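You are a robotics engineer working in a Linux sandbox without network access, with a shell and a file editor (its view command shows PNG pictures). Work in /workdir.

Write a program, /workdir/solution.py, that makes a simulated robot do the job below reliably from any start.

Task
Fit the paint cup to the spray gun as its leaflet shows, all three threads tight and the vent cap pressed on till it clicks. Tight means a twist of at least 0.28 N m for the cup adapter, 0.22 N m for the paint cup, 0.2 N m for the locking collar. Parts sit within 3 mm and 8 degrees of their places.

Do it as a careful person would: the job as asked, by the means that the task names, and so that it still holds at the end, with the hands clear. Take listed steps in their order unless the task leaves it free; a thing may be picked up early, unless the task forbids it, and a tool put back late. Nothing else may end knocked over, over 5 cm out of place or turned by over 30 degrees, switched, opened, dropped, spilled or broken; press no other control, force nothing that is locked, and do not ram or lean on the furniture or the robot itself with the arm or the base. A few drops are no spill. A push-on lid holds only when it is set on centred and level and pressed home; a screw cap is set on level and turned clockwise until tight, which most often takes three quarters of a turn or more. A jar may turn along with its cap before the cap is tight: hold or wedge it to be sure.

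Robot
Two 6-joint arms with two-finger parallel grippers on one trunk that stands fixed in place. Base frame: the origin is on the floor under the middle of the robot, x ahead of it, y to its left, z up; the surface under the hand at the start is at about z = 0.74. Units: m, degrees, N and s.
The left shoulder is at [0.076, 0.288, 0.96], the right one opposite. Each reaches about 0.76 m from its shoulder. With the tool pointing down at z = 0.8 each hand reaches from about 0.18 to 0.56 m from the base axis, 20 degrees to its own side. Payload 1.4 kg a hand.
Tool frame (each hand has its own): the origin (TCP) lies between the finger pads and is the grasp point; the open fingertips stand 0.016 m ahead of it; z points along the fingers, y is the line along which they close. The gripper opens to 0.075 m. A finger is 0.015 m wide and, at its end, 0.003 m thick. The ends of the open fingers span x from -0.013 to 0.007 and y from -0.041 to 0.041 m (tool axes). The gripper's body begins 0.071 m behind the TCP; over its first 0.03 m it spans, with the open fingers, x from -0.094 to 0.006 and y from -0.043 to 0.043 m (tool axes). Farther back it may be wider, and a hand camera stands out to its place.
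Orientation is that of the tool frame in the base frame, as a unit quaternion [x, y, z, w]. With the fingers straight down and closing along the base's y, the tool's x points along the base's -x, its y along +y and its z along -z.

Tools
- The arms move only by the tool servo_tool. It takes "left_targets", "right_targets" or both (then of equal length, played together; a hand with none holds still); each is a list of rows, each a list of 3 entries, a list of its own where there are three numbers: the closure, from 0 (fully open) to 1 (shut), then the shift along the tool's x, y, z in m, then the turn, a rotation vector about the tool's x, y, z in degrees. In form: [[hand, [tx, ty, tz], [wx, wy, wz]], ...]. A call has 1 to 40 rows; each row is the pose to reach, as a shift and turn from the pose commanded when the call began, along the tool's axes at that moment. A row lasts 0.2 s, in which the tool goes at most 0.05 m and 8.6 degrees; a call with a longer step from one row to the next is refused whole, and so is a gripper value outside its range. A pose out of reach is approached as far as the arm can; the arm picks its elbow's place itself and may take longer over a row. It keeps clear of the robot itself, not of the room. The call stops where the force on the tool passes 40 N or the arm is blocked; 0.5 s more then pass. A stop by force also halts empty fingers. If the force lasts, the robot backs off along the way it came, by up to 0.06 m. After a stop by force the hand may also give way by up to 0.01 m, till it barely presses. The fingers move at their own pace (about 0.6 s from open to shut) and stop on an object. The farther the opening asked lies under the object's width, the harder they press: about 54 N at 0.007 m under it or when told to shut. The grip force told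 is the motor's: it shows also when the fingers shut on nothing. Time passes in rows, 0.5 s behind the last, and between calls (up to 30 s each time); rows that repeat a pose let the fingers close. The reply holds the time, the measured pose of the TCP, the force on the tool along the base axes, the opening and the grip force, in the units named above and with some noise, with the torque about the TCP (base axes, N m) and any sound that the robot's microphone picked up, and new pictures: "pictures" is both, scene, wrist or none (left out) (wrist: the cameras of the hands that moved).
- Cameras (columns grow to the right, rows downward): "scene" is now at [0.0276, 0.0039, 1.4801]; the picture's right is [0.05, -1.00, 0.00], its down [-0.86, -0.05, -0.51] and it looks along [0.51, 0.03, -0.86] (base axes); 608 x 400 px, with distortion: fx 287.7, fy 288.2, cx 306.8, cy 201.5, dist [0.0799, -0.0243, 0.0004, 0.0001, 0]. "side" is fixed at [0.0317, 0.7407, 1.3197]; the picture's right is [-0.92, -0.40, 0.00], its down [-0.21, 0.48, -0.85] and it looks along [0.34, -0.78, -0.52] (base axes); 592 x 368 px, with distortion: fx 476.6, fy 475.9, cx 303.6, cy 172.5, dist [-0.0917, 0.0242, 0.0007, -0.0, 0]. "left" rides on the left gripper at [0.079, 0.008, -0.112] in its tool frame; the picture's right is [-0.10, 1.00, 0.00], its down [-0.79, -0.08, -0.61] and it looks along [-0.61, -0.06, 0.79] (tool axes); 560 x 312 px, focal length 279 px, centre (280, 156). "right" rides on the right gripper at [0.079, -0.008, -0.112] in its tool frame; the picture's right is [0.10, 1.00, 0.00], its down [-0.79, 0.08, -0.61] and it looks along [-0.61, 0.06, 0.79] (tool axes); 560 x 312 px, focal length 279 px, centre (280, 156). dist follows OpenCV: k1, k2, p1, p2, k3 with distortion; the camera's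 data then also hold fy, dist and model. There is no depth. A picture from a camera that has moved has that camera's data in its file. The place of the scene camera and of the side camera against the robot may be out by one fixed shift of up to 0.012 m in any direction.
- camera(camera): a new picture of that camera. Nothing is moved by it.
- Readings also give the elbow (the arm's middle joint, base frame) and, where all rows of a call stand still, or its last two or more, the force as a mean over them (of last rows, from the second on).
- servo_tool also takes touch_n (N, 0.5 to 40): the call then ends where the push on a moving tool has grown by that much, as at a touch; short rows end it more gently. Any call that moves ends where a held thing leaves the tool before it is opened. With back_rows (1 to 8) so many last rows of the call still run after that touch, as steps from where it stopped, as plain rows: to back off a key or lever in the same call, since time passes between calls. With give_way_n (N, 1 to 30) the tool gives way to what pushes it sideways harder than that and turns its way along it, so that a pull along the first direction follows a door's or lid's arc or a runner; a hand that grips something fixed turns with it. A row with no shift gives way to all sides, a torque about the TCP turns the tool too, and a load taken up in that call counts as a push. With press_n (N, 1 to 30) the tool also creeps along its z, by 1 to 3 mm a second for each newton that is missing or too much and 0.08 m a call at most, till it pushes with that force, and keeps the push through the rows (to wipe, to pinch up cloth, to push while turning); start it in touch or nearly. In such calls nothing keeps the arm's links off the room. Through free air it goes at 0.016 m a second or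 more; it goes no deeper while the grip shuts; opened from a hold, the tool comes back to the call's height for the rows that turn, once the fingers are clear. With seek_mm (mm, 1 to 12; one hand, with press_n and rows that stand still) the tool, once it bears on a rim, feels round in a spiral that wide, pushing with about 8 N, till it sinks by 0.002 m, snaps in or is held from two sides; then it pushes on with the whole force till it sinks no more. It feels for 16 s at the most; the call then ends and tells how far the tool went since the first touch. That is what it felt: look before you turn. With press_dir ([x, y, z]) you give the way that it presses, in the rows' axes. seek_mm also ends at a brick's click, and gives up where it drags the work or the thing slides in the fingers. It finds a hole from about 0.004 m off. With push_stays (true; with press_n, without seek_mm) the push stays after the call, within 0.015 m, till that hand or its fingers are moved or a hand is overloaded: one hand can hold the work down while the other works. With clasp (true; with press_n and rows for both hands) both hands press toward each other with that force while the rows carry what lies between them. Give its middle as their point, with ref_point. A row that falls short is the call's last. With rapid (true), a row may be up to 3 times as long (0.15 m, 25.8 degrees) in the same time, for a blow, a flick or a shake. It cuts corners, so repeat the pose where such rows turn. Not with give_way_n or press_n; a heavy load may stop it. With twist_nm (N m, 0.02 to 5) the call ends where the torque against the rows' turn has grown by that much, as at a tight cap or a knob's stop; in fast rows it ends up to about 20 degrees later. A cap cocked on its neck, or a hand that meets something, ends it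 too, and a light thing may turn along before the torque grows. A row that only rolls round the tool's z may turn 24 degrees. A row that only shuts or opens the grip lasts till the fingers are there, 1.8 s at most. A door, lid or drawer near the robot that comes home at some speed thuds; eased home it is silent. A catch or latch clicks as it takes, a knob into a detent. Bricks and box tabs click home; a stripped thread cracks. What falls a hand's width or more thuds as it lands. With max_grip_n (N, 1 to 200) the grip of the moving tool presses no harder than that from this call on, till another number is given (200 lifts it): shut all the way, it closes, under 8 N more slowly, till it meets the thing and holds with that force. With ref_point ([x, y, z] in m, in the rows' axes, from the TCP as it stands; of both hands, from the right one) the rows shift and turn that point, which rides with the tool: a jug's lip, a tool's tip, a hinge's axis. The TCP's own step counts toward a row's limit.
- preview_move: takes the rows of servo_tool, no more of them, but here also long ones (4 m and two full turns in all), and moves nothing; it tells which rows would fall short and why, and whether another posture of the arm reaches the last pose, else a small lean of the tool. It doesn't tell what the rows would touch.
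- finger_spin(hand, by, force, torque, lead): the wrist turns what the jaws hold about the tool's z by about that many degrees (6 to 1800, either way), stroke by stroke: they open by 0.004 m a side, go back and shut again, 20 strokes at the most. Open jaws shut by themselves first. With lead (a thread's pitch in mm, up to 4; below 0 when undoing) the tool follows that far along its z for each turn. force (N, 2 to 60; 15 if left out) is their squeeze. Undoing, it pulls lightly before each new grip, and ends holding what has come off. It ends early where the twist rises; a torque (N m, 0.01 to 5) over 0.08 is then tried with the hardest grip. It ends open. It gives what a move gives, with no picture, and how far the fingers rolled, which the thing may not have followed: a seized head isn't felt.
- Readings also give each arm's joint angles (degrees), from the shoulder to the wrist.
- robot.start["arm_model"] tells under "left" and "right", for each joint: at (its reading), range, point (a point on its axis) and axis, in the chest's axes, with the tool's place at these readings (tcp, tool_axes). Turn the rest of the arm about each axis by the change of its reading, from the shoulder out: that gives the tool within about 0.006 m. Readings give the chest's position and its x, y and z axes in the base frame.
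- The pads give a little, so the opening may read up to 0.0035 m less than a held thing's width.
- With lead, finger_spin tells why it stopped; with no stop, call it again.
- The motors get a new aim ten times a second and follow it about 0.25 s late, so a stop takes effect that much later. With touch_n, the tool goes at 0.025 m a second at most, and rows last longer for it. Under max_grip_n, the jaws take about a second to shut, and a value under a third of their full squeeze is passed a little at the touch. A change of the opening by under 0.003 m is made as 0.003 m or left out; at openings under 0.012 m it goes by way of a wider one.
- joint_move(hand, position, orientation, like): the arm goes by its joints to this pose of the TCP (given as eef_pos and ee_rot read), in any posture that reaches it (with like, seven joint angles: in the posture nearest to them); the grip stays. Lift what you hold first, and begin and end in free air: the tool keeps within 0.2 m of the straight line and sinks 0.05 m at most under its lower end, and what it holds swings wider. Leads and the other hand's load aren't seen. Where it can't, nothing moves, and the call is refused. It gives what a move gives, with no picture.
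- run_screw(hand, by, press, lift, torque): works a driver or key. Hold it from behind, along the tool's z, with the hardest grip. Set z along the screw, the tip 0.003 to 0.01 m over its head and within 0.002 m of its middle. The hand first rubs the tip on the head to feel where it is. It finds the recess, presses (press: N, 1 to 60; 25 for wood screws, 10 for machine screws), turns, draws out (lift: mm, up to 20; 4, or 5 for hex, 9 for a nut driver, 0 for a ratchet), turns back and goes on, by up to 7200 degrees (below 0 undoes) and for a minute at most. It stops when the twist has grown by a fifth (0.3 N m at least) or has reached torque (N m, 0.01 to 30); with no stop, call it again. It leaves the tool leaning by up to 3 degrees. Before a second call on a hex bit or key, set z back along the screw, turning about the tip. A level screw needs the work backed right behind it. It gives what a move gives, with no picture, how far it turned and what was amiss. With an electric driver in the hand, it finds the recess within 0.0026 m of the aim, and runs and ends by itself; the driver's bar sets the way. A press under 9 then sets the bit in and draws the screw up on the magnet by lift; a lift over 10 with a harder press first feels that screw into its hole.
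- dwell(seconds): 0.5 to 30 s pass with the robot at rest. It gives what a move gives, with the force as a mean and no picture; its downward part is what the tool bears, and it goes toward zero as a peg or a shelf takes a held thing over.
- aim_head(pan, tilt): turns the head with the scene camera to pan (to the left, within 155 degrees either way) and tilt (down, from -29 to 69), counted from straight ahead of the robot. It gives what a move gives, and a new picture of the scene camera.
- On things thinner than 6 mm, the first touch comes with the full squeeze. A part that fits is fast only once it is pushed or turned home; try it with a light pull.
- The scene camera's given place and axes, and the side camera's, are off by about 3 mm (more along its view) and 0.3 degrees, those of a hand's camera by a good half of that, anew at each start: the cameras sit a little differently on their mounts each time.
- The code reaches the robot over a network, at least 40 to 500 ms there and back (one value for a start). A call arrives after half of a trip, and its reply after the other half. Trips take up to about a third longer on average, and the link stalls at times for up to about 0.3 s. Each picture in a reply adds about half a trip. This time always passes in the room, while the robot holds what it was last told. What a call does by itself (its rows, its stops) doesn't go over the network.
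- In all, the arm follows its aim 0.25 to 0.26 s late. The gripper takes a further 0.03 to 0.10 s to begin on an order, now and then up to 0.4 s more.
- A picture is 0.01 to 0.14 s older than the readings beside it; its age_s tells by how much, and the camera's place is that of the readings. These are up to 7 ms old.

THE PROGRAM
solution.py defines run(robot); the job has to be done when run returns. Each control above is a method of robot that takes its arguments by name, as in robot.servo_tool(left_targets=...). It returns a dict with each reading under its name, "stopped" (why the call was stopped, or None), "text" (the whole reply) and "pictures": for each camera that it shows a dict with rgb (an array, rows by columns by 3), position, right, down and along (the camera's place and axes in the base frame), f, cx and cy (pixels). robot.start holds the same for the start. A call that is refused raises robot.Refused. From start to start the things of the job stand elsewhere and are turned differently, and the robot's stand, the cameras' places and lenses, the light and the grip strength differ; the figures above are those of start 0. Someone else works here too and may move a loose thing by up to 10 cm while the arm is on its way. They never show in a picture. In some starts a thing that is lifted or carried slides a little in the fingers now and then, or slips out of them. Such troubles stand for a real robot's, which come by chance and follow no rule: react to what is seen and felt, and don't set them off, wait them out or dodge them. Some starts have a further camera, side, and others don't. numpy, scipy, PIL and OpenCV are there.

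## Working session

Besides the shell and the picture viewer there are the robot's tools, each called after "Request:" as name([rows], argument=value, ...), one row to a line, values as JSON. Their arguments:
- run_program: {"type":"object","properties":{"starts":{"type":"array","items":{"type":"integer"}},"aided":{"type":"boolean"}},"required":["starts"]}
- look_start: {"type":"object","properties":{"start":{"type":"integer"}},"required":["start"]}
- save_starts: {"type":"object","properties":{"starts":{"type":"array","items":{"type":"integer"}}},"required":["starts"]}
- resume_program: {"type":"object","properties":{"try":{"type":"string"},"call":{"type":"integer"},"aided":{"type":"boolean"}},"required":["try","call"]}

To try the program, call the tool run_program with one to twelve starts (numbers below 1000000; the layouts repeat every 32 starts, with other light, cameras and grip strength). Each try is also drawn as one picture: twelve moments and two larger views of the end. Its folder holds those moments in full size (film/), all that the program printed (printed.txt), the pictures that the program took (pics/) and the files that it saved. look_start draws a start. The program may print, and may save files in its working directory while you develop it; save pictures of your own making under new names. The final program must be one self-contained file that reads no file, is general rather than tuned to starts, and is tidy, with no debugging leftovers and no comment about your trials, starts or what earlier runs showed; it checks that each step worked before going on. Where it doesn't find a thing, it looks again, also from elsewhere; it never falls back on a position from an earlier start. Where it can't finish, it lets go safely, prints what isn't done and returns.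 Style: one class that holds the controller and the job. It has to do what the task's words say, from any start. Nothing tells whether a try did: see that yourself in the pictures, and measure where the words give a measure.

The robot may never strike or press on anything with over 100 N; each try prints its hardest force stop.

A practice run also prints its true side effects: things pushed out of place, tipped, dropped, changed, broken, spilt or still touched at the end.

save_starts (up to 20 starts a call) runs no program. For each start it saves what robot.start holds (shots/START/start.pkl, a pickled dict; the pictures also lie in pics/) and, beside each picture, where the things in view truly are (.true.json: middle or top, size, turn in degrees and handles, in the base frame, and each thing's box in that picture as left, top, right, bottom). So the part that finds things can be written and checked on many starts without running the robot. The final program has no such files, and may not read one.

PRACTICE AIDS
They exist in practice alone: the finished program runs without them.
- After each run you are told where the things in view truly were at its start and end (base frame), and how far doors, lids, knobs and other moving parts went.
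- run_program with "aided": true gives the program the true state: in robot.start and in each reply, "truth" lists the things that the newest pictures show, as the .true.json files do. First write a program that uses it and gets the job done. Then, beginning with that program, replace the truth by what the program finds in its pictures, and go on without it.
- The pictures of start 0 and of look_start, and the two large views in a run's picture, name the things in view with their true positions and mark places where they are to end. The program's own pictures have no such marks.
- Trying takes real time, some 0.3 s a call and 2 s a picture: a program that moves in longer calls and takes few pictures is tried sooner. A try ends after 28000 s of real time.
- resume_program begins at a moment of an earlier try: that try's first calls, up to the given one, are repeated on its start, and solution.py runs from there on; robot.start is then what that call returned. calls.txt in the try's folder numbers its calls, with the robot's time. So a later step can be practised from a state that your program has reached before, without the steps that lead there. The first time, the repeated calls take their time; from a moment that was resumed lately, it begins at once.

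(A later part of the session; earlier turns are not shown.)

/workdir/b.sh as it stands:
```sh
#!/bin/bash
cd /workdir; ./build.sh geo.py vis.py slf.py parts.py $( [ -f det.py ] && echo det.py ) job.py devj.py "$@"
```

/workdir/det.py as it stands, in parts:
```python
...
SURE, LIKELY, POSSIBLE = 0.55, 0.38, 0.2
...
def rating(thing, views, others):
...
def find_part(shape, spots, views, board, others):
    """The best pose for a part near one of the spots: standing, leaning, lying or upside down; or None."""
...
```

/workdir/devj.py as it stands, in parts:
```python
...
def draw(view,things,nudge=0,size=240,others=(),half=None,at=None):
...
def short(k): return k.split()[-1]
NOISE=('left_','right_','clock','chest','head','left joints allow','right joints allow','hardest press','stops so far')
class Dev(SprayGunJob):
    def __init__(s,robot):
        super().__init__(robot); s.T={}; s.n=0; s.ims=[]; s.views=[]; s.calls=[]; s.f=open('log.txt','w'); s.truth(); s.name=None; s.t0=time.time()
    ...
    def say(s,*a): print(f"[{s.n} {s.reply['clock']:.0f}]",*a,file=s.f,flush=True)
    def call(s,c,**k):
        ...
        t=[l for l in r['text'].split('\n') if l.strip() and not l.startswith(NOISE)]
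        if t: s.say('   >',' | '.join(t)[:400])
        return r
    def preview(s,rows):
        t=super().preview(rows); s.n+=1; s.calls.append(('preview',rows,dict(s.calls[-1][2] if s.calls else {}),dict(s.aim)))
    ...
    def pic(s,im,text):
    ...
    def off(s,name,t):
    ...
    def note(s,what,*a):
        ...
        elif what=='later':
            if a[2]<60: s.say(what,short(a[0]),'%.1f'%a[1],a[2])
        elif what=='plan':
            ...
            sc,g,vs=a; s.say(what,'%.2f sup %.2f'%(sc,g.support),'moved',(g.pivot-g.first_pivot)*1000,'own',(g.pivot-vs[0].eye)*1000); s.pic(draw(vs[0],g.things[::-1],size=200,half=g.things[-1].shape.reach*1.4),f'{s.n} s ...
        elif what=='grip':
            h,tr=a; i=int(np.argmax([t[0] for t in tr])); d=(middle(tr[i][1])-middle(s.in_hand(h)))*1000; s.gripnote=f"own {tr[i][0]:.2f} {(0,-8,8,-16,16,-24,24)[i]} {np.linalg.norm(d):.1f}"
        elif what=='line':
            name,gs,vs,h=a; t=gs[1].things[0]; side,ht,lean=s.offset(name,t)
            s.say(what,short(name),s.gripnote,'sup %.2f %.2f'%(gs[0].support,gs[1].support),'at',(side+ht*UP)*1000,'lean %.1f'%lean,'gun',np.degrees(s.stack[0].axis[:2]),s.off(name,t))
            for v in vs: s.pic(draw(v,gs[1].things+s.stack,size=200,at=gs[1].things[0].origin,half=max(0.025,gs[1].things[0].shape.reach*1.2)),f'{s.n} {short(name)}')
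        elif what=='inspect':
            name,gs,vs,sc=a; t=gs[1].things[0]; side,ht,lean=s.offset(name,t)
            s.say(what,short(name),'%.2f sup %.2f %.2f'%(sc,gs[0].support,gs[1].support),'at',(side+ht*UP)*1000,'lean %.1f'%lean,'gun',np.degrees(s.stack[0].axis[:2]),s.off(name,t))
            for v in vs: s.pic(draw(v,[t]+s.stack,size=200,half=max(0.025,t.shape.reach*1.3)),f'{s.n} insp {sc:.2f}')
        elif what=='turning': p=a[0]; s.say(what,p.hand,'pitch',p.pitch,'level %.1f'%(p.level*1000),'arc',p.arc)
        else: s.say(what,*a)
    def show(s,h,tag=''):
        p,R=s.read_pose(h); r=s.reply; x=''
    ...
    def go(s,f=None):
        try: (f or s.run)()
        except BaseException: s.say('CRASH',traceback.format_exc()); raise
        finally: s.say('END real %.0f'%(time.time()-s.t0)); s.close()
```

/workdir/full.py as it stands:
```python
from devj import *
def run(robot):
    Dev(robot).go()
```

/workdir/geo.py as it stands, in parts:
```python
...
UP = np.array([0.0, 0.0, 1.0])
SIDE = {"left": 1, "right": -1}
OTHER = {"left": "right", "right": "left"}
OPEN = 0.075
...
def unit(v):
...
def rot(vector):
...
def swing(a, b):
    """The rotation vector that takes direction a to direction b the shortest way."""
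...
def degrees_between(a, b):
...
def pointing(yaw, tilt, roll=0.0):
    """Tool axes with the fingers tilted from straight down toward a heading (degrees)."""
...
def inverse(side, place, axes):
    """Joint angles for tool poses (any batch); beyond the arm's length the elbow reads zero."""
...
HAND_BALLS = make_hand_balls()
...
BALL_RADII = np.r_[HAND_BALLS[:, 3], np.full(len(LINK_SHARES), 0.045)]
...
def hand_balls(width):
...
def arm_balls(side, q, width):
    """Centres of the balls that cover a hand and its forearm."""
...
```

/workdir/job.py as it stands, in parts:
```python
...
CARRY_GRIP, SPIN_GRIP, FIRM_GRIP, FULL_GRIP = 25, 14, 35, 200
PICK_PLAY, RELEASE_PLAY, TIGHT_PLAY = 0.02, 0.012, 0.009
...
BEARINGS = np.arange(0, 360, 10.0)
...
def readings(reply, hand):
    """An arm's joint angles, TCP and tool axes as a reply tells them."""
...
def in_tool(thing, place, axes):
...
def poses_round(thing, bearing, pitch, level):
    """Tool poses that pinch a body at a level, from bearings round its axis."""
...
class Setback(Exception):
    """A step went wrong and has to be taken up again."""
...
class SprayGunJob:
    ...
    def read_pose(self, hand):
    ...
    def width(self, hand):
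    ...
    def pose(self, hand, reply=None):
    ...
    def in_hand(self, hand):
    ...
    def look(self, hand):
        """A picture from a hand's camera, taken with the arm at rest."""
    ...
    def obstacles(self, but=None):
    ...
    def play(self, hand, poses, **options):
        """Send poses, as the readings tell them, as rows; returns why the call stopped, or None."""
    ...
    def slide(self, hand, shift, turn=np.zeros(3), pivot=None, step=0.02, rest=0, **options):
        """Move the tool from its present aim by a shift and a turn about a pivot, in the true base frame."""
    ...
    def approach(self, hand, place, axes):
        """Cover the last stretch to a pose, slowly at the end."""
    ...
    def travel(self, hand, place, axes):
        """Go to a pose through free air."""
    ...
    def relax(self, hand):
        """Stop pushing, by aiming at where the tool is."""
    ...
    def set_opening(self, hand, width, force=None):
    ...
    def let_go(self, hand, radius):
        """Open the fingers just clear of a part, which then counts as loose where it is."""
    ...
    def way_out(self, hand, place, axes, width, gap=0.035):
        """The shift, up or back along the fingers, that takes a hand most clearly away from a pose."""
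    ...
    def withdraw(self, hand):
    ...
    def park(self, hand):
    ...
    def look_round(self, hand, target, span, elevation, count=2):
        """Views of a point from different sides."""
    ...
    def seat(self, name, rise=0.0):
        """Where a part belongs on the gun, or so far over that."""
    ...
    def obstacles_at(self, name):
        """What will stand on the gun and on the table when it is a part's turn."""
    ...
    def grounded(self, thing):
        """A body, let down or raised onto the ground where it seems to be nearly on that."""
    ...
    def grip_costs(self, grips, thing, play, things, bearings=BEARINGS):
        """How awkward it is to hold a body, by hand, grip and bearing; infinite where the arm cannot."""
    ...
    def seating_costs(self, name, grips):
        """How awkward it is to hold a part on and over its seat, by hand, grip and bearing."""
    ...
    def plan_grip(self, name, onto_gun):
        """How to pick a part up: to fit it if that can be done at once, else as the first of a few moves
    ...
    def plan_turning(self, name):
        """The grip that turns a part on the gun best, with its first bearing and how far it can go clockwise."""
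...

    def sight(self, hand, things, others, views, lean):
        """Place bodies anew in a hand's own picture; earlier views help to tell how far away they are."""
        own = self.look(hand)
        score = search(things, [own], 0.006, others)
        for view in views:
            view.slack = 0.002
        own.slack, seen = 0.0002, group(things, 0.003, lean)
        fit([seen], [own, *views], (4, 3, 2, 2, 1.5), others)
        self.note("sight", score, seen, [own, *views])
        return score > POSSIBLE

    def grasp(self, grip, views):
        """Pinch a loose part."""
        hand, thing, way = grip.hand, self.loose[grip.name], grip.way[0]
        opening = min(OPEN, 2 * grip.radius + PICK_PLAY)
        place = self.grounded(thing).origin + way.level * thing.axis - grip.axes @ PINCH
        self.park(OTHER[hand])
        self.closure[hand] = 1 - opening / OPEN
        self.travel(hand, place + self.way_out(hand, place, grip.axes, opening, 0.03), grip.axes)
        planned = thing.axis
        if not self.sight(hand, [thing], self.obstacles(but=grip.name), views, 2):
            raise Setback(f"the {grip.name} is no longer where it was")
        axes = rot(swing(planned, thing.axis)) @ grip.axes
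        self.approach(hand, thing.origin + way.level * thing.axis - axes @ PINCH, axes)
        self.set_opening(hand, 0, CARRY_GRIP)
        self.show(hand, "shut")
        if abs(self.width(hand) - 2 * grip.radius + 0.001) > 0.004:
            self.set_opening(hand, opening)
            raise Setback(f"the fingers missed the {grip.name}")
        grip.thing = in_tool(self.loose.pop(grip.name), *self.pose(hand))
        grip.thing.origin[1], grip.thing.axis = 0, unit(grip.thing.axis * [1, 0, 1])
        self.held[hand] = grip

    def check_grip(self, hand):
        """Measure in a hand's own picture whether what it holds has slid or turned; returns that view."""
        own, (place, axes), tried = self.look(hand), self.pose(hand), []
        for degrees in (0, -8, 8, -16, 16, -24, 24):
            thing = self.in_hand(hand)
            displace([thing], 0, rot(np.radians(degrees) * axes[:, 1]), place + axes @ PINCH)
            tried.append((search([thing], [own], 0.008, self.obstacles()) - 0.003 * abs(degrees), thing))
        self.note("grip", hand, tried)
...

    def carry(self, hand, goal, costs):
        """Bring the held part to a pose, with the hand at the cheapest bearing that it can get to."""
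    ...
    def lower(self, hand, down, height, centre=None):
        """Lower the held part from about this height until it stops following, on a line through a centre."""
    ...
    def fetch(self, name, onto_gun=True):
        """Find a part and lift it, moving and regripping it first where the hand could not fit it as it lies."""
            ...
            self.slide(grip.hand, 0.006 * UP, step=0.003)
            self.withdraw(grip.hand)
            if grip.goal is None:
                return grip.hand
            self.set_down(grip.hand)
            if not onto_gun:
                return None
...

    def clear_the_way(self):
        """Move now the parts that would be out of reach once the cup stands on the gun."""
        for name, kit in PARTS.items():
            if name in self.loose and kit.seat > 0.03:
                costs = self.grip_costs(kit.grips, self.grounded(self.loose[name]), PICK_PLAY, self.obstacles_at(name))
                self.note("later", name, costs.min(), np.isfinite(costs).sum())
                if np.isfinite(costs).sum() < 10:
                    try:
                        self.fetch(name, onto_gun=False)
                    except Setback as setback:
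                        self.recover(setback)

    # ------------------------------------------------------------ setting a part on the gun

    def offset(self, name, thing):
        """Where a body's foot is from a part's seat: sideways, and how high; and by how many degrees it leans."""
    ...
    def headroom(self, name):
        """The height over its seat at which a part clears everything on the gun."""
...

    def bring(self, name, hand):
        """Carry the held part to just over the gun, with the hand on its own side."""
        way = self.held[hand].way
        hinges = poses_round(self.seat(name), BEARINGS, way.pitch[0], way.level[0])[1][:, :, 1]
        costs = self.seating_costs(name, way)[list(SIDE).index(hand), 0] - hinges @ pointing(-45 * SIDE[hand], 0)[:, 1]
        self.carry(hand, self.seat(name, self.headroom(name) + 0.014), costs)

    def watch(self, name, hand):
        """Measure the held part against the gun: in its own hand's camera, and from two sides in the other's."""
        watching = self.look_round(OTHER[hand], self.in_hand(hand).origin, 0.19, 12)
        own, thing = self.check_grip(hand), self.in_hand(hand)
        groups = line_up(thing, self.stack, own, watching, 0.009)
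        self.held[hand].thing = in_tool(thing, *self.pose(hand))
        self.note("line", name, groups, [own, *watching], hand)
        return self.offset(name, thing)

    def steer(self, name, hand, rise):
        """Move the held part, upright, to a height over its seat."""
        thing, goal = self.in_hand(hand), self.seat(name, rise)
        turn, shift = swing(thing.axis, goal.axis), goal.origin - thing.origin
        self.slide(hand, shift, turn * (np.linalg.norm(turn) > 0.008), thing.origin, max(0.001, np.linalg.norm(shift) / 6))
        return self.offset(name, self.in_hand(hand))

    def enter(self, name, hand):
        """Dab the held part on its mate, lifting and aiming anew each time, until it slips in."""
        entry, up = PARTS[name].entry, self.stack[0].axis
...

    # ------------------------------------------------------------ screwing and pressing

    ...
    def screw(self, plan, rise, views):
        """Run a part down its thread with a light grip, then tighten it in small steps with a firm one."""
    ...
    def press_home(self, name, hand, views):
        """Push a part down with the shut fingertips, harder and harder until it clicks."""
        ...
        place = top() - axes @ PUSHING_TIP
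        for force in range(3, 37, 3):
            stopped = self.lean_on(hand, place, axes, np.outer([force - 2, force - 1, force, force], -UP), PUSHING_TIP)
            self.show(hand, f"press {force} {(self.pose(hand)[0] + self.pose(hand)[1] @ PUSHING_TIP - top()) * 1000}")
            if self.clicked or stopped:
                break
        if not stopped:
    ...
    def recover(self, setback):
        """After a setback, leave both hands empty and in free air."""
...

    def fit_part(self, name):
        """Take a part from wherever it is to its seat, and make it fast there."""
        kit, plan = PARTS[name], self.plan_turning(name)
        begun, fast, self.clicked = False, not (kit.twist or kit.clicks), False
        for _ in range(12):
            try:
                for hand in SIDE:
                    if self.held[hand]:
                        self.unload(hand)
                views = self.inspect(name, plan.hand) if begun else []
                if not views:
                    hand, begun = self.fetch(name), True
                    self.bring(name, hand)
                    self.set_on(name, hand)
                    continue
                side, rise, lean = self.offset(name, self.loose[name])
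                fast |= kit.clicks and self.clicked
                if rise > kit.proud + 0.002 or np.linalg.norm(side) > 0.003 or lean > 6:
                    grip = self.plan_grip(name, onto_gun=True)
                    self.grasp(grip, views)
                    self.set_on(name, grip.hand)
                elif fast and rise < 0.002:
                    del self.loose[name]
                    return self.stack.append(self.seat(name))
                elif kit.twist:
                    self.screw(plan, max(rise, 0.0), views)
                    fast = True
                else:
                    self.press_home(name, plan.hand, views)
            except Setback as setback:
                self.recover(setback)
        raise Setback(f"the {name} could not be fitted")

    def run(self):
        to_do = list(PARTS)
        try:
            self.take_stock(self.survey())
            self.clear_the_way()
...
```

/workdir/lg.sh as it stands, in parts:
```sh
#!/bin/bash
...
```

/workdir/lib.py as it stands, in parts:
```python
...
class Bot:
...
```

```bash
cd /workdir; cat t11.py; cat t12.py; ./sm.sh 022_start1 0 1000 170 | head -150
```

```text
from d7 import *
from tools import load
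class R:
    def __init__(s): s.start=load(0)
def offline(run):
    vs,inlet,blocks,ref,T,e=scene(run); j=SprayGunJob(R()); j.errors=e; j.note=lambda *a:None
    pts=undump(f'runs/{run}/points.pkl') if os.path.exists(f'runs/{run}/points.pkl') else calibrate(vs)[1]
    j.map_room(inlet,0.0,pts); j.loose=dict(ref)
    for k,t in j.loose.items():
        if T[k]['tilt']==0: j.loose[k]=posed(t.shape,middle(t),UP,j.board)
    return j
def chain(j,k):
    s=short(k)[:3]
    try:
        for _ in range(4):
            N=[]; j.note=lambda *a:N.append(a); g=j.plan_grip(k,True); s+=f" {g.hand[0]}{g.way.pitch[0]}{'' if g.radius==PARTS[k].grips.radius[0] else '*'}{'t' if g.play<0.01 else ''}c{N[0][3]:.0f}/{N[0][2]:.0f}"
            if g.goal is None: break
            j.loose[k]=g.goal; s+='>U' if g.goal.axis[2]>0.5 else '>L'
    except NoWay as e: s+=' NOWAY'
    return s
if __name__=='__main__':
  for run in [r for r in RUNS if len(sys.argv)<3 or str(int(r[9:])%32) in sys.argv[2:]][int(sys.argv[1])::2]:
    j=offline(run); out=[]; t0=time.time()
    late=[]
    for k,kit in PARTS.items():
        c=j.grip_costs(kit.grips,j.grounded(j.loose[k]),PICK_PLAY,j.obstacles_at(k)); c0=j.grip_costs(kit.grips,j.grounded(j.loose[k]),PICK_PLAY,j.obstacles(but=k))
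        if c.min()>2: late.append(f'{short(k)}:{c.min():.1f}/{c0.min():.1f}')
    for k in PARTS:
        s=chain(j,k)
        if PARTS[k].twist: p=j.plan_turning(k); s+=f' [{p.hand[0]}{p.pitch}/{p.arc:.0f}]'
        del j.loose[k]; j.stack.append(j.seat(k)); out.append(s)
    print(run[9:],int(run[9:])%32,late,'|'.join(out),'%.0fs'%(time.time()-t0),flush=True)
from t11 import *
def why(j,k,things,thing=None):
    grips=PARTS[k].grips; thing=thing or j.grounded(j.loose[k]); row,bearing=combinations(np.arange(len(grips)),np.arange(0,360,5.))
    places,axes=poses_round(thing,bearing,grips.pitch[row],grips.level[row]); lean=np.degrees(np.arcsin(np.abs(axes[:,2,1])))
    for hand in SIDE:
        q=j.solve(hand,places,axes); sl=j.slack(hand,q); i=np.flatnonzero((sl>0)&(axes[:,2,2]<0)&(lean<70))
        if not len(i): print('   ',hand,'unreachable'); continue
        for play in (0.02,0.008):
            balls=j.balls(hand,q[i],np.minimum(2*grips.radius[row[i]]+play,OPEN)); gaps=j.room_distance(balls,things)-BALL_RADII
            tips,rest=gaps[:,FINGERTIPS].min(1),gaps[:,~FINGERTIPS].min(1); m=np.minimum(tips+0.0035,rest); b=m.argmax(); w=gaps[b].argmin()
            print('   ',hand,play,len(i),'ok',((tips>0.0005)&(rest>0.004)).sum(),'best tips %.1f rest %.1f'%(tips[b]*1000,rest[b]*1000),'pitch',grips.pitch[row[i[b]]],'contact %.1f'%(grips.contact[row[i[b]]]*1000),'lean %.0f slack %.0f'%(lean[i[b]],sl[i[b]]),'z',axes[i[b]][:,2]*100,'ball',w,(balls[b,w]-j.stack[0].origin)*1000)
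if __name__=='__main__':
  for run,k in (('020_start101','paint cup'),('020_start105','plug filter'),('020_start108','cup liner'),('021_start146','vent cap'),('021_start149','paint strainer'),('021_start154','vent cap'),('020_start111','sealing ring'),('021_start157','cup lid')):
    j=offline(run); t=j.loose[k]; print(run,k,(middle(t)-j.stack[0].origin)*1000,t.axis*100,'gun',j.stack[0].origin*1000,'h %.1f'%(height_over_ground(t,j.board)*1000),'leaflet %.1f'%(box_distance(j.blocks[3],rim_points(t)).min()*1000))
    why(j,k,j.obstacles(but=k))
[56 62] inlet [344.7 102.7 861. ] sup 0.48 1527 {'left': array([-0.8 0.3 -0.2 -1.4 -1.9 1.8]) 'right': array([-0.7 0.4 -1.  0.1 -1.6 -0.1])}
[56 62] spot collar 0.73 [-123.9 -272.6 -92.3] tilt 1 vs truth [-0.9 0.4 3.7] tilt 0
[56 62] spot lid 0.78 [106.8 -108.3 -101. ] tilt 1 vs truth [-2.2 -0.3 -1. ] tilt 0
[56 62] spot strainer 0.87 [-148.6 -57.3 -102. ] tilt 1 vs truth [-0.6 0.7 4. ] tilt 0
[56 62] spot ring 0.70 [-87.9 324.9 -105.9] tilt 2 vs truth [-3.9 -4.1 4.1] tilt 0
[56 62] spot cap 0.78 [-122.9 -203.5 -103.5] tilt 1 vs truth [-0.9 0.5 3.5] tilt 0
[56 62] spot adapter 0.69 [103.1 148.5 -103.8] tilt 1 vs truth [-1.9 -0.5 -2.8] tilt 0
[56 62] spot filter 0.76 [10.1 227.2 -103.4] tilt 1 vs truth [-1.9 -0.8 -1.4] tilt 0
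[56 62] spot liner 0.77 [-85.2 84.7 -90. ] tilt 1 vs truth [-1.2 -0.3 2. ] tilt 0
[56 62] spot cup 0.65 [71.2 -8. -84.3] tilt 1 vs truth [-1.8 -0. -1.3] tilt 0
[56 62] later strainer 0.0 34
[56 62] ==== sealing ring real 185
[62 100] close ring 0.89 [-84.5 327.6 -112.3] tilt 1 vs truth [-0.5 -1.4 -2.3] tilt 0
[62 100] plan ring left pitch 0 level 8.7 contact 5.0 cost 2.1 z [-1.1 0.9 -100. ] 
[65 107] sight 0.63 sup 0.78 moved [-0.5 0.4 0.9] own [54.9 -54.2 -159.3]
[79 126] line ring own 0.54 0 1.4 sup 0.57 0.63 at [0.8 1.5 31.5] lean 0.5 gun [0.2 0.1] vs truth [0.9 -0.4 0.5] tilt 1
d
[96 148] line ring own 0.52 0 0.0 sup 0.55 0.62 at [-0.2 -0.5 0.2] lean 1.5 gun [0.3 -0. ] vs truth [-0.3 -1.6 0.2] tilt 1
[107 163] inspect ring 0.76 sup 0.62 0.70 at [-0.3 -0.3 0.1] lean 1.0 gun [-0.1 -0.1] vs truth [-0.2 -1.3 0.1] tilt 0
[107 163] ==== cup adapter real 327
[113 171] close adapter 0.76 [102.5 150. -103.3] tilt 1 vs truth [-2.5 0. -2.3] tilt 0
[113 171] plan adapter left pitch 0 level 8.0 contact 11.5 cost 0.6 z [-1.7 -0.2 -100. ] 
[116 179] sight 0.55 sup 0.57 moved [-0.4 -0.3 1.8] own [53.1 53.6 -151.2]
[132 200] line adapter own 0.45 0 1.1 sup 0.61 0.62 at [2.7 -1.2 19.9] lean 0.7 gun [0.2 -0.1] vs truth [1. -0.4 0.9] tilt 1
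d
[146 220] line adapter own 0.50 0 0.0 sup 0.65 0.61 at [0.1 0.2 3.2] lean 0.7 gun [-0.1 -0. ] vs truth [1.2 -0.7 0.2] tilt 1
[157 234] inspect adapter 0.67 sup 0.66 0.67 at [0.2 0. 3. ] lean 0.9 gun [0.1 -0.2] vs truth [0.4 -0. 0. ] tilt 0
[157 234] turning left pitch 0 level 8.0 arc 200.0
[160 238] sight 0.46 sup 0.54 moved [-0.4 0.6 1.5] own [45.6 -61.2 -150.8]
 t200:0.05 t400:0.07 t600:0.04 t799:0.03 t999:0.03 t1081:-0.07 snugF:0.09 t1100:-0.03 snugF:0.10 t1129:-0.06 snugF:0.06 t1145:-0.04 snugT:0.14 T2.4:0.16 T5.7:0.34 T6.7:0.27 T9.3:0.29 T11.0:0.31 T12.0:0.35 T13.7:0.33 T14.7:0.33 T16.6:0.38 T18.1:0.43
[255 398] inspect adapter 0.63 sup 0.70 0.65 at [0.1 0.2 0.1] lean 1.0 gun [0.2 -0.3] vs truth [0.4 0.2 0.1] tilt 0
[255 398] ==== plug filter real 648
[261 406] close filter 0.78 [10.1 227.4 -104.2] tilt 1 vs truth [-1.9 -0.6 -2.2] tilt 0
[261 406] plan filter left pitch 0 level 19.0 contact 10.0 cost 1.0 z [-2.1 0.1 -100. ] 
[264 412] sight 0.55 sup 0.56 moved [-0.9 0.1 1.8] own [76. -4. -165.4]
[280 433] line filter own 0.38 0 1.1 sup 0.61 0.57 at [1.9 -1.3 30.7] lean 0.7 gun [0.6 -0.1] vs truth [0.4 -0.4 -0.3] tilt 1
[282 437] > left hand out of reach approached as far as the arm can: row 4 (row 4: the arm would meet the other arm; short by 0.003 m and 0.0 degrees)
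[283 438] > left hand out of reach approached as far as the arm can: row 4 (row 4: the arm would meet the other arm; short by 0.003 m and 0.0 degrees)
[284 440] > left hand out of reach approached as far as the arm can: row 5 (row 5: the arm would meet the other arm; short by 0.003 m and 0.0 degrees)
dddddddddd
[302 473] line filter own 0.40 0 0.0 sup 0.64 0.61 at [-0.5 -0.6 25.2] lean 0.6 gun [0.7 0. ] vs truth [0. -0.7 0.2] tilt 1
d
[317 496] line filter own 0.40 0 0.0 sup 0.59 0.60 at [-0.4 0. 4.1] lean 0.8 gun [0.6 -0.1] vs truth [0.1 -0.9 0.1] tilt 1
[330 512] line filter own 0.40 0 0.0 sup 0.61 0.61 at [0. -0.4 5.2] lean 1.4 gun [0.6 -0. ] vs truth [-0.3 -0.2 0.2] tilt 1
[341 528] inspect filter 0.51 sup 0.66 0.60 at [-0.1 -0.6 0.1] lean 2.2 gun [0.6 -0. ] vs truth [0.1 -0.2 0.1] tilt 0
[341 528] ==== paint cup real 808
[347 535] close cup 0.65 [70.1 -7.1 -82.9] tilt 1 vs truth [-2.9 0.9 0.1] tilt 0
[347 535] plan cup left pitch 10 level 37.5 contact 28.0 cost 0.2 z [14.8 5.5 -98.8] 
[350 544] sight 0.40 sup 0.57 moved [-0. 0.4 -0.3] own [94.4 26.4 -151.8]
[364 563] line cup own 0.46 0 1.1 sup 0.62 0.64 at [3.5 -0.8 39.6] lean 1.1 gun [0. 0.2] vs truth [1.1 0.3 -0.4] tilt 0
dddddddddd
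[385 599] line cup own 0.53 0 0.0 sup 0.66 0.67 at [-1.9 0.7 13.4] lean 0.4 gun [0.7 -0.1] vs truth [0.8 -0.2 -0.6] tilt 1
ddddd
[403 626] line cup own 0.50 0 0.0 sup 0.64 0.67 at [-0.4 -0.3 4.1] lean 0.9 gun [0.4 -0.3] vs truth [0.5 -0.4 -0.9] tilt 0
[414 641] inspect cup 0.59 sup 0.74 0.64 at [-0.1 0.1 3.1] lean 1.1 gun [0.2 -0. ] vs truth [0.7 0.1 -0.9] tilt 0
[414 641] turning left pitch 0 level 49.3 arc 200.0
[417 646] sight 0.47 sup 0.52 moved [-0.4 0.2 0.9] own [44.3 -61. -179.4]
 t199:0.07 t399:0.04 t599:0.05 t702:-0.12 snugT:0.15 T2.1:0.28 T3.2:0.26 T4.6:0.22 T6.3:0.27 T8.0:0.28 T9.5:0.24 T11.0:0.27 T12.9:0.29 T14.5:0.24 T16.0:0.27 T17.3:0.29 T19.2:0.29 T20.3:0.32 T21.1:0.33 T22.6:0.43
[498 770] inspect cup 0.58 sup 0.69 0.64 at [-0.1 0. -0.4] lean 0.9 gun [0.3 0.1] vs truth [0.6 -0.9 -0.4] tilt 0
[498 770] ==== cup liner real 1156
[504 777] close liner 0.71 [-85. 84.4 -90.4] tilt 1 vs truth [-1. -0.6 1.6] tilt 0
[504 777] plan liner left pitch 20 level 43.0 contact 8.0 cost 1.7 z [20.6 -27.4 -93.9] 
[507 784] sight 0.40 sup 0.72 moved [-0.2 0.5 0.7] own [69.5 -94.2 -141.1]
[521 805] line liner own 0.32 0 0.8 sup 0.65 0.49 at [-4. -0.2 54.7] lean 1.0 gun [1. 0.3] vs truth [3.1 0.1 0.1] tilt 0
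[530 818] line liner own 0.36 0 0.0 sup 0.65 0.54 at [0.3 -2. 41.8] lean 0.0 gun [0.7 0.2] vs truth [2.6 0.4 0.3] tilt 0
d
[548 840] line liner own 0.36 0 2.4 sup 0.66 0.54 at [-0.3 1.6 2.6] lean 0.8 gun [0.8 0.1] vs truth [1.7 0.5 0.1] tilt 0
[559 853] line liner own 0.33 0 1.1 sup 0.65 0.56 at [-0. 0.6 2.3] lean 0.3 gun [0.8 0.1] vs truth [1.9 0.7 -0.2] tilt 0
[570 867] inspect liner 0.69 sup 0.65 0.75 at [-0.6 -0.5 0.2] lean 0.6 gun [0.6 -0.2] vs truth [1.3 -0.6 0.7] tilt 0
[570 867] ==== paint strainer real 1314
[576 874] close strainer 0.42 [-149.4 -58.9 -103. ] tilt 1 vs truth [-1.4 -0.9 3. ] tilt 0
[576 874] gone cap 0.01
[576 874] gone strainer 0.32
[584 890] close cap 0.40 [-123.2 -201.3 -104.7] tilt 3 vs truth [-1.2 2.7 2.3] tilt 0
[584 890] plan strainer left pitch -20 level 15.7 contact 7.0 cost 2.5 z [-24. 27.5 -93.1] 
[589 900] sight 0.54 sup 0.52 moved [-0.3 0.5 3.5] own [8.7 -20. -179. ]
[590 901] > left hand out of reach approached as far as the arm can: row 3 (row 3: the arm would meet the robot's body; short by 0.009 m and 0.0 degrees)
[591 902] > left hand out of reach approached as far as the arm can: row 1 (row 1: the arm would meet the robot's body; short by 0.013 m and 1.0 degrees)
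[592 903] > left hand out of reach approached as far as the arm can: row 1 (row 1: the arm would meet the robot's body; short by 0.013 m and 1.0 degrees)
[593 904] > left hand out of reach approached as far as the arm can: row 1 (row 1: the arm would meet the robot's body; short by 0.013 m and 1.0 degrees)
[595 909] SETBACK the fingers missed the paint strainer
[602 918] close strainer 0.44 [-149.2 -59.3 -102.8] tilt 1 vs truth [-1.2 -1.3 3.2] tilt 0
[602 918] gone cap 0.00
[602 918] gone strainer 0.32
[610 934] close cap 0.43 [-123.9 -198.8 -106.6] tilt 2 vs truth [-1.9 5.2 0.4] tilt 0
[610 934] plan strainer left pitch -20 level 15.7 contact 7.0 cost 2.5 z [-24.2 27.1 -93.2] 
[615 943] sight 0.55 sup 0.53 moved [-0.2 0.5 3.6] own [6.6 -22.9 -174.3]
[630 963] line strainer own 0.70 0 1.1 sup 0.62 0.66 at [2.6 -4.2 19.3] lean 0.7 gun [0.8 -0.2] vs truth [2.3 -0.6 -0. ] tilt 0
[639 971] line strainer own 0.70 0 0.0 sup 0.64 0.66 at [-1.7 1.1 15.9] lean 0.6 gun [0.9 -0.1] vs truth [2. -0.2 -0.4] tilt 0
d
[653 986] line strainer own 0.70 0 2.7 sup 0.64 0.69 at [0.5 -0.4 0.5] lean 0.5 gun [1.1 -0.2] vs truth [2.2 -0.7 0.2] tilt 1
[664 1003] inspect strainer 0.85 sup 0.64 0.78 at [0. -0.7 -0. ] lean 1.0 gun [1.2 -0.6] vs truth [2.1 -1.6 0.7] tilt 0
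[664 1003] ==== cup lid real 1497
[672 1014] close lid 0.68 [107. -109.1 -101.3] tilt 1 vs truth [-2. -1.1 -1.3] tilt 0
[672 1014] plan lid left pitch 50 level 20.7 contact 8.5 cost 2.1 z [-14.7 -75.9 -63.5] 
[677 1026] sight 0.61 sup 0.56 moved [0.1 -0.5 -0.1] own [-32.7 -140.8 -55.3]
[693 1050] line lid own 0.50 0 0.8 sup 0.71 0.60 at [4.4 -3. 18.8] lean 0.8 gun [1.2 -0.1] vs truth [2.2 -0.3 0.4] tilt 1
[702 1061] line lid own 0.54 0 0.8 sup 0.71 0.60 at [-2.4 0.3 13.1] lean 0.4 gun [1.2 -0. ] vs truth [2.2 0.1 -0.3] tilt 1
d
[718 1080] line lid own 0.61 0 0.0 sup 0.69 0.63 at [1.4 -1.5 0.5] lean 1.9 gun [1.8 -0.2] vs truth [1.4 -0.7 0.2] tilt 1
[729 1094] inspect lid 0.74 sup 0.71 0.69 at [0.6 -0.8 -0.3] lean 0.7 gun [0.8 -0.5] vs truth [1.1 -0.7 0.4] tilt 0
[729 1094] ==== locking collar real 1633
[737 1104] close collar 0.70 [-125.3 -270.8 -92.6] tilt 1 vs truth [-2.3 2.2 3.4] tilt 0
[737 1104] plan collar left pitch 35 level 29.4 contact 14.5 cost 0.9 z [-51.3 -28.6 -81. ] 
[742 1116] sight 0.53 sup 0.39 moved [0.4 0.3 0.4] own [-123.9 -64.5 -92.3]
[758 1140] line collar own 0.57 0 1.1 sup 0.66 0.68 at [0.1 -4. 63.4] lean 0.3 gun [1.4 -0.4] vs truth [2.9 -0.3 -0.6] tilt 1
[767 1153] line collar own 0.62 0 1.1 sup 0.66 0.71 at [-0.2 0.1 60.5] lean 0.2 gun [1.2 -0.8] vs truth [2.1 -1. 0.5] tilt 1
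dd
[785 1179] line collar own 0.61 0 1.1 sup 0.58 0.70 at [0.4 -0. 5.9] lean 0.1 gun [1.2 -0.1] vs truth [2.3 -0.2 -0.1] tilt 0
[796 1194] inspect collar 0.83 sup 0.57 0.77 at [-0.1 -0.1 5.6] lean 0.5 gun [0.6 -0.1] vs truth [1.2 -0.2 -0.4] tilt 0
[796 1194] turning left pitch 5 level 10.6 arc 200.0
[799 1198] sight 0.55 sup 0.65 moved [-0.1 0.1 0.2] own [57.8 -65.9 -141. ]
 t199:0.03 t399:0.05 t598:0.05 t702:-0.11 snugT:0.12 T2.4:0.23 T3.7:0.19 T6.0:0.22 T7.8:0.23 T9.1:0.25 T10.5:0.23 T12.0:0.28 T13.5:0.28 T15.3:0.26 T16.6:0.24 T18.0:0.25 T19.2:0.22 T21.2:0.26 T22.6:0.27 T23.9:0.30 T24.8:0.34
[888 1329] inspect collar 0.75 sup 0.58 0.76 at [-0.7 0. -0.3] lean 0.5 gun [0.6 0. ] vs truth [0.4 -0.9 -0.3] tilt 0
[888 1329] ==== vent cap real 2084
[896 1342] close cap 0.74 [-125.5 -201.3 -105.3] tilt 1 vs truth [-3.5 2.7 1.7] tilt 0
[896 1342] plan cap left pitch 30 level 10.7 contact 8.0 cost 1.8 z [-48.4 -16.5 -85.9] 
[901 1354] sight 0.52 sup 0.57 moved [-0.8 -0.3 -0.6] own [-135.8 -44. -97.4]
[917 1377] line cap own 0.49 0 1.1 sup 0.66 0.69 at [-2.1 -2.5 22.3] lean 0.6 gun [1. 0.1] vs truth [1.6 -0.4 -0. ] tilt 1
ddd
[934 1401] line cap own 0.57 0 0.0 sup 0.63 0.66 at [1.1 0.1 1.9] lean 1.1 gun [1.2 0.1] vs truth [1.5 0.4 -0.5] tilt 2
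[945 1415] inspect cap 0.78 sup 0.65 0.72 at [1. -0.1 1.6] lean 0.8 gun [1. 0.1] vs truth [2.2 0.1 0.3] tilt 0
[948 1419] sight 0.57 sup 0.64 moved [-0.7 0.6 1.4] own [90.2 -53.8 -146.6]
 p3 p6 p9 p12 p15
[957 1431] > heard: snap
 p18 p21 p24 p27 p30 p33 p36
[971 1451] inspect cap 0.80 sup 0.61 0.73 at [0.7 0.1 0.5] lean 1.1 gun [0.7 0.1] vs truth [1.3 -0.7 0.2] tilt 0
[974 1455] sight 0.59 sup 0.64 moved [-0.5 0.4 0.5] own [87.9 -56.6 -147.2]
 p3 p6 p9 p12 p15 p18 p21 p24 p27 p30 p33 p36
[996 1486] inspect cap 0.81 sup 0.63 0.72 at [0.7 -0.1 0.6] lean 1.0 gun [0.8 0.2] vs truth [1.4 -0.5 0.3] tilt 0
[999 1490] sight 0.58 sup 0.65 moved [0.1 -0.1 0. ] own [87.5 -58.4 -146.6]
```

```bash
cd /workdir; cp job.py old/job_d.py; cp vis.py old/vis_d.py; cp devj.py old/devj_d.py; grep -n "gaps.min(-1)" old/job_c.py; python - <<'EOF'
import re
s=open('job.py').read()
def rep(a,b):
    global s
    assert s.count(a)==1,(s.count(a),a)
    s=s.replace(a,b)
def between(a,b,new):
    global s
    i=s.index(a); j=s.index(b,i); s=s[:i]+new+s[j:]

between('    def sight(self','    def carry(self','''    def sight(self, hand, things, others, views, lean):
        """Place bodies anew in a hand's own picture; earlier views help to tell how far away they are."""
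        own, before = self.look(hand), middle(things[-1])
        score = search(things, [own], 0.01, others)
        own.slack, seen = 0.0002, group(things, 0.004, lean)
        seen.first_pivot = before
        for view in views:
            view.slack = 0.002
        fit([seen], [own, *views], (4, 3, 2, 2, 1.5), others, np.outer([0] + [1] * len(views), before - seen.pivot))
        self.note("sight", score, seen, [own, *views])
        return score > 0.27

    def grasp(self, grip, views):
        """Pinch a loose part."""
        hand, thing, way = grip.hand, self.loose[grip.name], grip.way[0]
        opening = min(OPEN, 2 * grip.radius + grip.play)
        place = self.grounded(thing).origin + way.level * thing.axis - grip.axes @ PINCH
        self.park(OTHER[hand])
        self.closure[hand] = 1 - opening / OPEN
        self.travel(hand, place + self.way_out(hand, place, grip.axes, opening, 0.03), grip.axes)
        planned = thing.axis
        if not self.sight(hand, [thing], self.obstacles(but=grip.name), views, 2):
            raise Setback(f"the {grip.name} is no longer where it was")
        axes = rot(swing(planned, thing.axis)) @ grip.axes
        place = way.level * thing.axis - axes @ PINCH
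        tips = self.grounded(thing).origin + place + hand_balls(opening) @ axes.T
        sunk = (HAND_BALLS[:, 3] - np.minimum(box_distance(self.board, tips), tips[:, 2] - self.table)).max()
        self.approach(hand, thing.origin + place + np.clip(sunk, 0, 0.003) * UP, axes)
        self.set_opening(hand, 0, CARRY_GRIP)
        self.show(hand, "shut")
        if abs(self.width(hand) - 2 * grip.radius + 0.001) > 0.004:
            self.set_opening(hand, opening)
            raise Setback(f"the fingers missed the {grip.name}")
        grip.thing = in_tool(self.loose.pop(grip.name), *self.pose(hand))
        grip.thing.origin[1], grip.thing.axis = 0, unit(grip.thing.axis * [1, 0, 1])
        self.held[hand] = grip

    def check_grip(self, hand, watching=()):
        """Measure whether the held part has slid or turned, in its own hand's view, which is returned,
        and in any views that watch it."""
        own, (place, axes), others = self.look(hand), self.pose(hand), self.obstacles()

        def tried(start, drop, degrees):
            thing = body(start.shape, start.origin - drop * UP, start.axis)
            displace([thing], 0, rot(np.radians(degrees) * axes[:, 1]), place + axes @ PINCH)
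            thing.score = search([thing], [own], 0.007, others) - 3 * drop - 0.005 * abs(degrees)
            if watching:
                thing.score += best_shift([([thing], view, 1) for view in watching], 0.009, [thing, *others])[1]
            return thing

        thing = self.in_hand(hand)
        for changes in ([(drop, 0) for drop in np.arange(0, 0.6 * thing.shape.high, 0.007)],
                        [(0, degrees) for degrees in range(-32, 33, 8)]):
            thing = max((tried(thing, *change) for change in changes), key=lambda one: one.score)
        self.note("grip", hand, thing, own, watching)
        self.held[hand].thing = in_tool(thing, place, axes)
        return own

    def require_firm_hold(self, hand):
        self.check_grip(hand)
        grip = self.held[hand]
        if abs((PINCH - grip.thing.origin) @ grip.thing.axis - grip.way.level[0]) > 0.012:
            raise Setback(f"the {grip.name} has slid in the fingers")

''')
rep('''            self.withdraw(grip.hand)
            if grip.goal is None:
                return grip.hand
''','''            self.withdraw(grip.hand)
            self.require_firm_hold(grip.hand)
            if grip.goal is None:
                return grip.hand
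''')
between('    def clear_the_way(self','    # ------------------------------------------------------------ setting a part on the gun','''    def clear_the_way(self):
        """Move now the parts that would be hard to get at once the cup stands on the gun."""
        for name in [name for name in list(PARTS)[4:] if name in self.loose]:
            now, later = (self.grip_costs(PARTS[name].grips, self.grounded(self.loose[name]), PICK_PLAY, things).min()
                          for things in (self.obstacles(but=name), self.obstacles_at(name)))
            self.note("later", name, now, later)
            if later > now + 3:
                try:
                    self.fetch(name, onto_gun=False)
                except Setback as setback:
                    self.recover(setback)

''')
between('    def bring(self','    def steer(self','''    def bring(self, name, hand):
        """Carry the held part to just over the gun, with the hand on its own side."""
        way, hover = self.held[hand].way, self.headroom(name) + 0.01
        hinges = poses_round(self.seat(name), BEARINGS, way.pitch[0], way.level[0])[1][:, :, 1]
        costs = self.seating_costs(name, way)[list(SIDE).index(hand), 0] - hinges @ pointing(-45 * SIDE[hand], 0)[:, 1]
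        try:
            self.carry(hand, self.seat(name, hover + 0.35 * PARTS[name].shape.high), costs)
        except NoWay:
            self.carry(hand, self.seat(name, hover), costs)
        self.require_firm_hold(hand)
        side, height, _ = self.offset(name, self.in_hand(hand))
        self.slide(hand, (hover - height) * UP - side, step=0.005)

    def watch(self, name, hand):
        """Measure the held part against the gun: in its own hand's camera, and from two sides in the other's."""
        watching = self.look_round(OTHER[hand], self.in_hand(hand).origin, 0.19, 12)
        for view in watching:
            view.eye = view.eye - best_shift([(self.stack, view, 1)], 0.008, [self.in_hand(hand), *self.stack])[0]
        own, thing = self.check_grip(hand, watching), self.in_hand(hand)
        groups = line_up(thing, self.stack, own, watching, 0.009)
        self.held[hand].thing = in_tool(thing, *self.pose(hand))
        self.note("line", name, groups, [own, *watching], hand)
        return self.offset(name, thing)

''')
between('    def enter(self','    # ------------------------------------------------------------ screwing and pressing','''    def hover(self, name, hand):
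        """Bring the held part to just over the mouth of its mate."""
        entry, height = PARTS[name].entry, self.offset(name, self.in_hand(hand))[1]
        self.steer(name, hand, max(entry + 0.005, min(height, self.headroom(name) + 0.003)))
        for _ in range(2):
            side, height, _ = self.steer(name, hand, entry + 0.002)
            self.show(hand, "  hover")
            if np.linalg.norm(side) < 0.0006 and height < entry + 0.0035:
                break

    def dab(self, name, hand, level, count):
        """Dab the held part on what it meets at this height, lifting and aiming anew, until it slips past."""
        up = self.stack[0].axis
        side, height, _ = self.offset(name, self.in_hand(hand))
        self.slide(hand, -(height - level + 0.005) * up - 0.5 * side, step=0.001)
        for left in range(count - 1, -1, -1):
            side, height, _ = self.offset(name, self.in_hand(hand))
            if height > level - 0.002 and (self.read_pose(hand)[0] - self.aim[hand][0]) @ up < 0.003:
                self.slide(hand, -0.003 * up, step=0.001)
                side, height, _ = self.offset(name, self.in_hand(hand))
            self.show(hand, f"dab {left}")
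            if height < level - 0.002:
                return True
            place, axes = self.aim[hand]
            rises = (0.005, 0.009, 0.009, 0.006, 0.004, 0.002, 0.001, 0.0) if left else (0.005, 0.01)
            self.play(hand, [(place - 0.5 * side + rise * up, axes) for rise in rises])
        return False

    def set_on(self, name, hand):
        """Line the held part up with its mate, let it slip in as far as it goes, and let go."""
        kit, lowered = PARTS[name], 0
        for _ in range(14):
            side, height, lean = self.watch(name, hand)
            inside = height < kit.entry - 0.0015 and np.linalg.norm(side) < 0.004
            if inside and (height < kit.proud + 0.003 or lowered > 3):
                self.let_go(hand, self.held[hand].radius)
                return self.withdraw(hand)
            if inside:
                self.steer(name, hand, height)
                if lowered > 1 and not self.dab(name, hand, height, 4):
                    lowered += 0.5
                    continue
            elif np.linalg.norm(side) > 0.007 or lean > 6:
                self.slide(hand, max(0.0, self.headroom(name) + 0.008 - height) * UP, step=0.005)
                self.steer(name, hand, self.headroom(name) + 0.008)
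                continue
            else:
                self.hover(name, hand)
                if not self.dab(name, hand, kit.entry, 10):
                    continue
            self.lower(hand, -self.stack[0].axis, self.offset(name, self.in_hand(hand))[1], self.stack[0].origin)
            self.relax(hand)
            lowered += 1
        raise Setback(f"the {name} does not slip onto its mate")

    def inspect(self, name, hand):
        """Measure how a part sits on the gun, and return the views; none if it is not there."""
        kit, under = PARTS[name], self.seat(name, PARTS[name].proud)
        if name in self.loose and np.linalg.norm(self.offset(name, self.loose[name])[0]) > 0.06:
            return []
        self.park(OTHER[hand])
        views = self.look_round(hand, under.origin + 0.7 * kit.shape.high * UP, 0.19, 20)
        search(self.stack, views, 0.008, [under])
        tried = [self.seat(name, rise) for rise in np.arange(0, self.headroom(name) + 0.004, 0.004)]
        thing = max(tried, key=lambda thing: search([thing], views, 0.003, self.stack))
        groups = [group(self.stack, 0.002, 0.7), group([thing], 0.002, 4)]
        groups[0].first_axis = UP
        fit(groups, views, (3, 2, 2, 1.5, 1.5))
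        thing.score = rating(thing, views, self.stack)
        if thing.score < (LIKELY if self.is_in(name, thing) else SURE):
            tipped = find_part(kit.shape, [middle(self.seat(name, kit.entry))], views, None, self.stack)
            thing = tipped if tipped and tipped.score > thing.score else thing
        self.note("inspect", name, thing, views)
        if thing.score < LIKELY:
            return []
        self.loose[name] = thing
        return views

    def is_in(self, name, thing):
        """Whether a part has slipped onto its mate as far as it goes without being screwed or pressed."""
        side, rise, lean = self.offset(name, thing)
        return rise < PARTS[name].proud + 0.002 and np.linalg.norm(side) < 0.004 and lean < 20

''')
rep('''        for force in range(3, 37, 3):''','''        for force in range(3, 31, 3):''')
rep('''            if self.clicked or stopped:
                break''','''            if stopped or (self.clicked and force >= 15):
                break''')
between('    def fit_part(self','    def run(self','''    def fit_part(self, name):
        """Take a part from wherever it is to its seat, and make it fast there."""
        kit, plan = PARTS[name], self.plan_turning(name)
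        begun, fast, self.clicked, self.shunned = False, not (kit.twist or kit.clicks), False, []
        for _ in range(14):
            try:
                self.last_grip = None
                for hand in SIDE:
                    if self.held[hand]:
                        self.unload(hand)
                views = self.inspect(name, plan.hand) if begun else []
                if not views:
                    begun = True
                    hand = self.fetch(name)
                    self.bring(name, hand)
                    self.set_on(name, hand)
                    continue
                rise, fast = self.offset(name, self.loose[name])[1], fast or (kit.clicks and self.clicked)
                if not self.is_in(name, self.loose[name]):
                    grip = self.plan_grip(name, onto_gun=True)
                    self.grasp(grip, views)
                    if not grip.goal:
                        self.set_on(name, grip.hand)
                elif fast and rise < 0.002:
                    del self.loose[name]
                    return self.stack.append(self.seat(name))
                elif kit.twist:
                    self.screw(plan, max(rise, 0.0), views)
                    fast = True
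                else:
                    self.press_home(name, plan.hand, views)
            except Setback as setback:
                self.shunned += [self.last_grip] if self.last_grip else []
                self.recover(setback)
        raise Setback(f"the {name} could not be fitted")

''')
open('job.py','w').write(s)

s=open('devj.py').read()
between("        elif what=='grip':","        elif what=='line':","""        elif what=='grip':
            h,t,own,w=a; o=s.in_hand(h); d=(middle(t)-middle(o))*1000; s.gripnote=f"own {t.score:.2f} {degrees_between(t.axis,o.axis):.0f} {np.linalg.norm(d):.1f}"
            if not w:
                s.say('grip',s.gripnote,s.off(s.held[h].name,t))
                if np.linalg.norm(d)>4 or degrees_between(t.axis,o.axis)>4: s.pic(draw(own,[t],size=200,half=t.shape.reach*1.4),f'{s.n} grip {t.score:.2f}')
""")
rep("name,gs,vs,sc=a; t=gs[1].things[0]; side,ht,lean=s.offset(name,t)","name,t,vs=a; sc=t.score; side,ht,lean=s.offset(name,t)")
rep("'%.2f sup %.2f %.2f'%(sc,gs[0].support,gs[1].support)","'%.2f'%sc")
rep("if a[2]<60: s.say(what,short(a[0]),'%.1f'%a[1],a[2])","if a[2]>a[1]+0.5 or a[2]>3: s.say(what,short(a[0]),'%.1f %.1f'%a[1:])")
rep("        if t: s.say('   >',' | '.join(t)[:400])\n","        if t: s.say('   >',' | '.join(t)[:400])\n        if r['clock']>s.cap or s.setbacks>s.most: raise Enough()\n")
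rep("        else: s.say(what,*a)\n","        else: s.say(what,*a); s.setbacks+=what=='SETBACK'\n")
rep("class Dev(SprayGunJob):\n","class Enough(Exception): pass\nclass Dev(SprayGunJob):\n    cap,most,setbacks=2300,6,0\n")
rep("        except BaseException:","        except Enough: s.say('CAPPED'); print('capped')\n        except BaseException:")
open('devj.py','w').write(s)
EOF
./b.sh full.py; grep -n "gaps.min(-1)" job.py
```

```text
144:            nearest = np.minimum(nearest, (gaps.min(-1) - BALL_RADII[some]).min(-1) - 0.05)
145:            nearest = np.minimum(nearest, (gaps.min(-1) - BALL_RADII[some]).min(-1) - 0.05)
```

```bash
cd /workdir; cat > q3.py <<'EOF'
from devj import *
import glob,sys
def gap(r,h,pose=None):
    q=readings(r,h)[0] if pose is None else inverse(SIDE[h],*pose)
    b=arm_balls(SIDE[h],q,r[h+'_grip_width']); far=arm_balls(SIDE[OTHER[h]],readings(r,OTHER[h])[0],r[OTHER[h]+'_grip_width'])
    some=np.r_[0:len(HAND_BALLS)-8:4,len(HAND_BALLS)-8:len(BALL_RADII)]
    g=np.linalg.norm(b[some,None]-far[some],axis=-1)-BALL_RADII[some]-BALL_RADII[some][:,None]; i,j=np.unravel_index(g.argmin(),g.shape)
    return g.min(),some[i]-len(HAND_BALLS),some[j]-len(HAND_BALLS)
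for f in sorted(glob.glob(f'runs/{sys.argv[1]}_start*/calls.pkl')):
    C=pickle.load(open(f,'rb')); ok=[]
    for n,(c,k,r,aim) in enumerate(C):
        if c=='preview' or 'left_eef_pos' not in r: continue
        if 'other arm' in r['text']:
            h='left' if 'left hand out' in r['text'] else 'right'; g=gap(r,h); print(f[5:-10],n+1,h,'%.0f'%(g[0]*1000),g[1:],re.search('short by [\d.]+',r['text'])[0])
        else: ok.append((round(gap(r,'left')[0]*1000),)+gap(r,'left')[1:])
    print(f,'least ok',sorted(set((int(a),int(b),int(c)) for a,b,c in ok))[:8])
EOF
python q3.py 022 2>&1 | head -60
```

```text
/workdir/q3.py:14: SyntaxWarning: invalid escape sequence '\d'
  h='left' if 'left hand out' in r['text'] else 'right'; g=gap(r,h); print(f[5:-10],n+1,h,'%.0f'%(g[0]*1000),g[1:],re.search('short by [\d.]+',r['text'])[0])
022_start1 282 left 63 (np.int64(-33), np.int64(-81)) short by 0.003
022_start1 283 left 63 (np.int64(-33), np.int64(-81)) short by 0.003
022_start1 284 left 63 (np.int64(-33), np.int64(-81)) short by 0.003
runs/022_start1/calls.pkl least ok [(43, -33, -29), (45, -13, -29), (46, -33, -29), (50, 4, -29), (51, 4, -29), (52, 4, -29), (53, 5, -29), (54, 5, -29)]
Traceback (most recent call last):
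<unknown>:2: SyntaxWarning: invalid escape sequence '\d'
<unknown>:1: SyntaxWarning: invalid escape sequence '\d'
  File "/workdir/q3.py", line 14, in <module>
    h='left' if 'left hand out' in r['text'] else 'right'; g=gap(r,h); print(f[5:-10],n+1,h,'%.0f'%(g[0]*1000),g[1:],re.search('short by [\d.]+',r['text'])[0])
                                                                                                                     ~~~~~~~~~~~~~~~~~~~~~~~~~~~~~~~~~~~~~~^^^
TypeError: 'NoneType' object is not subscriptable
```

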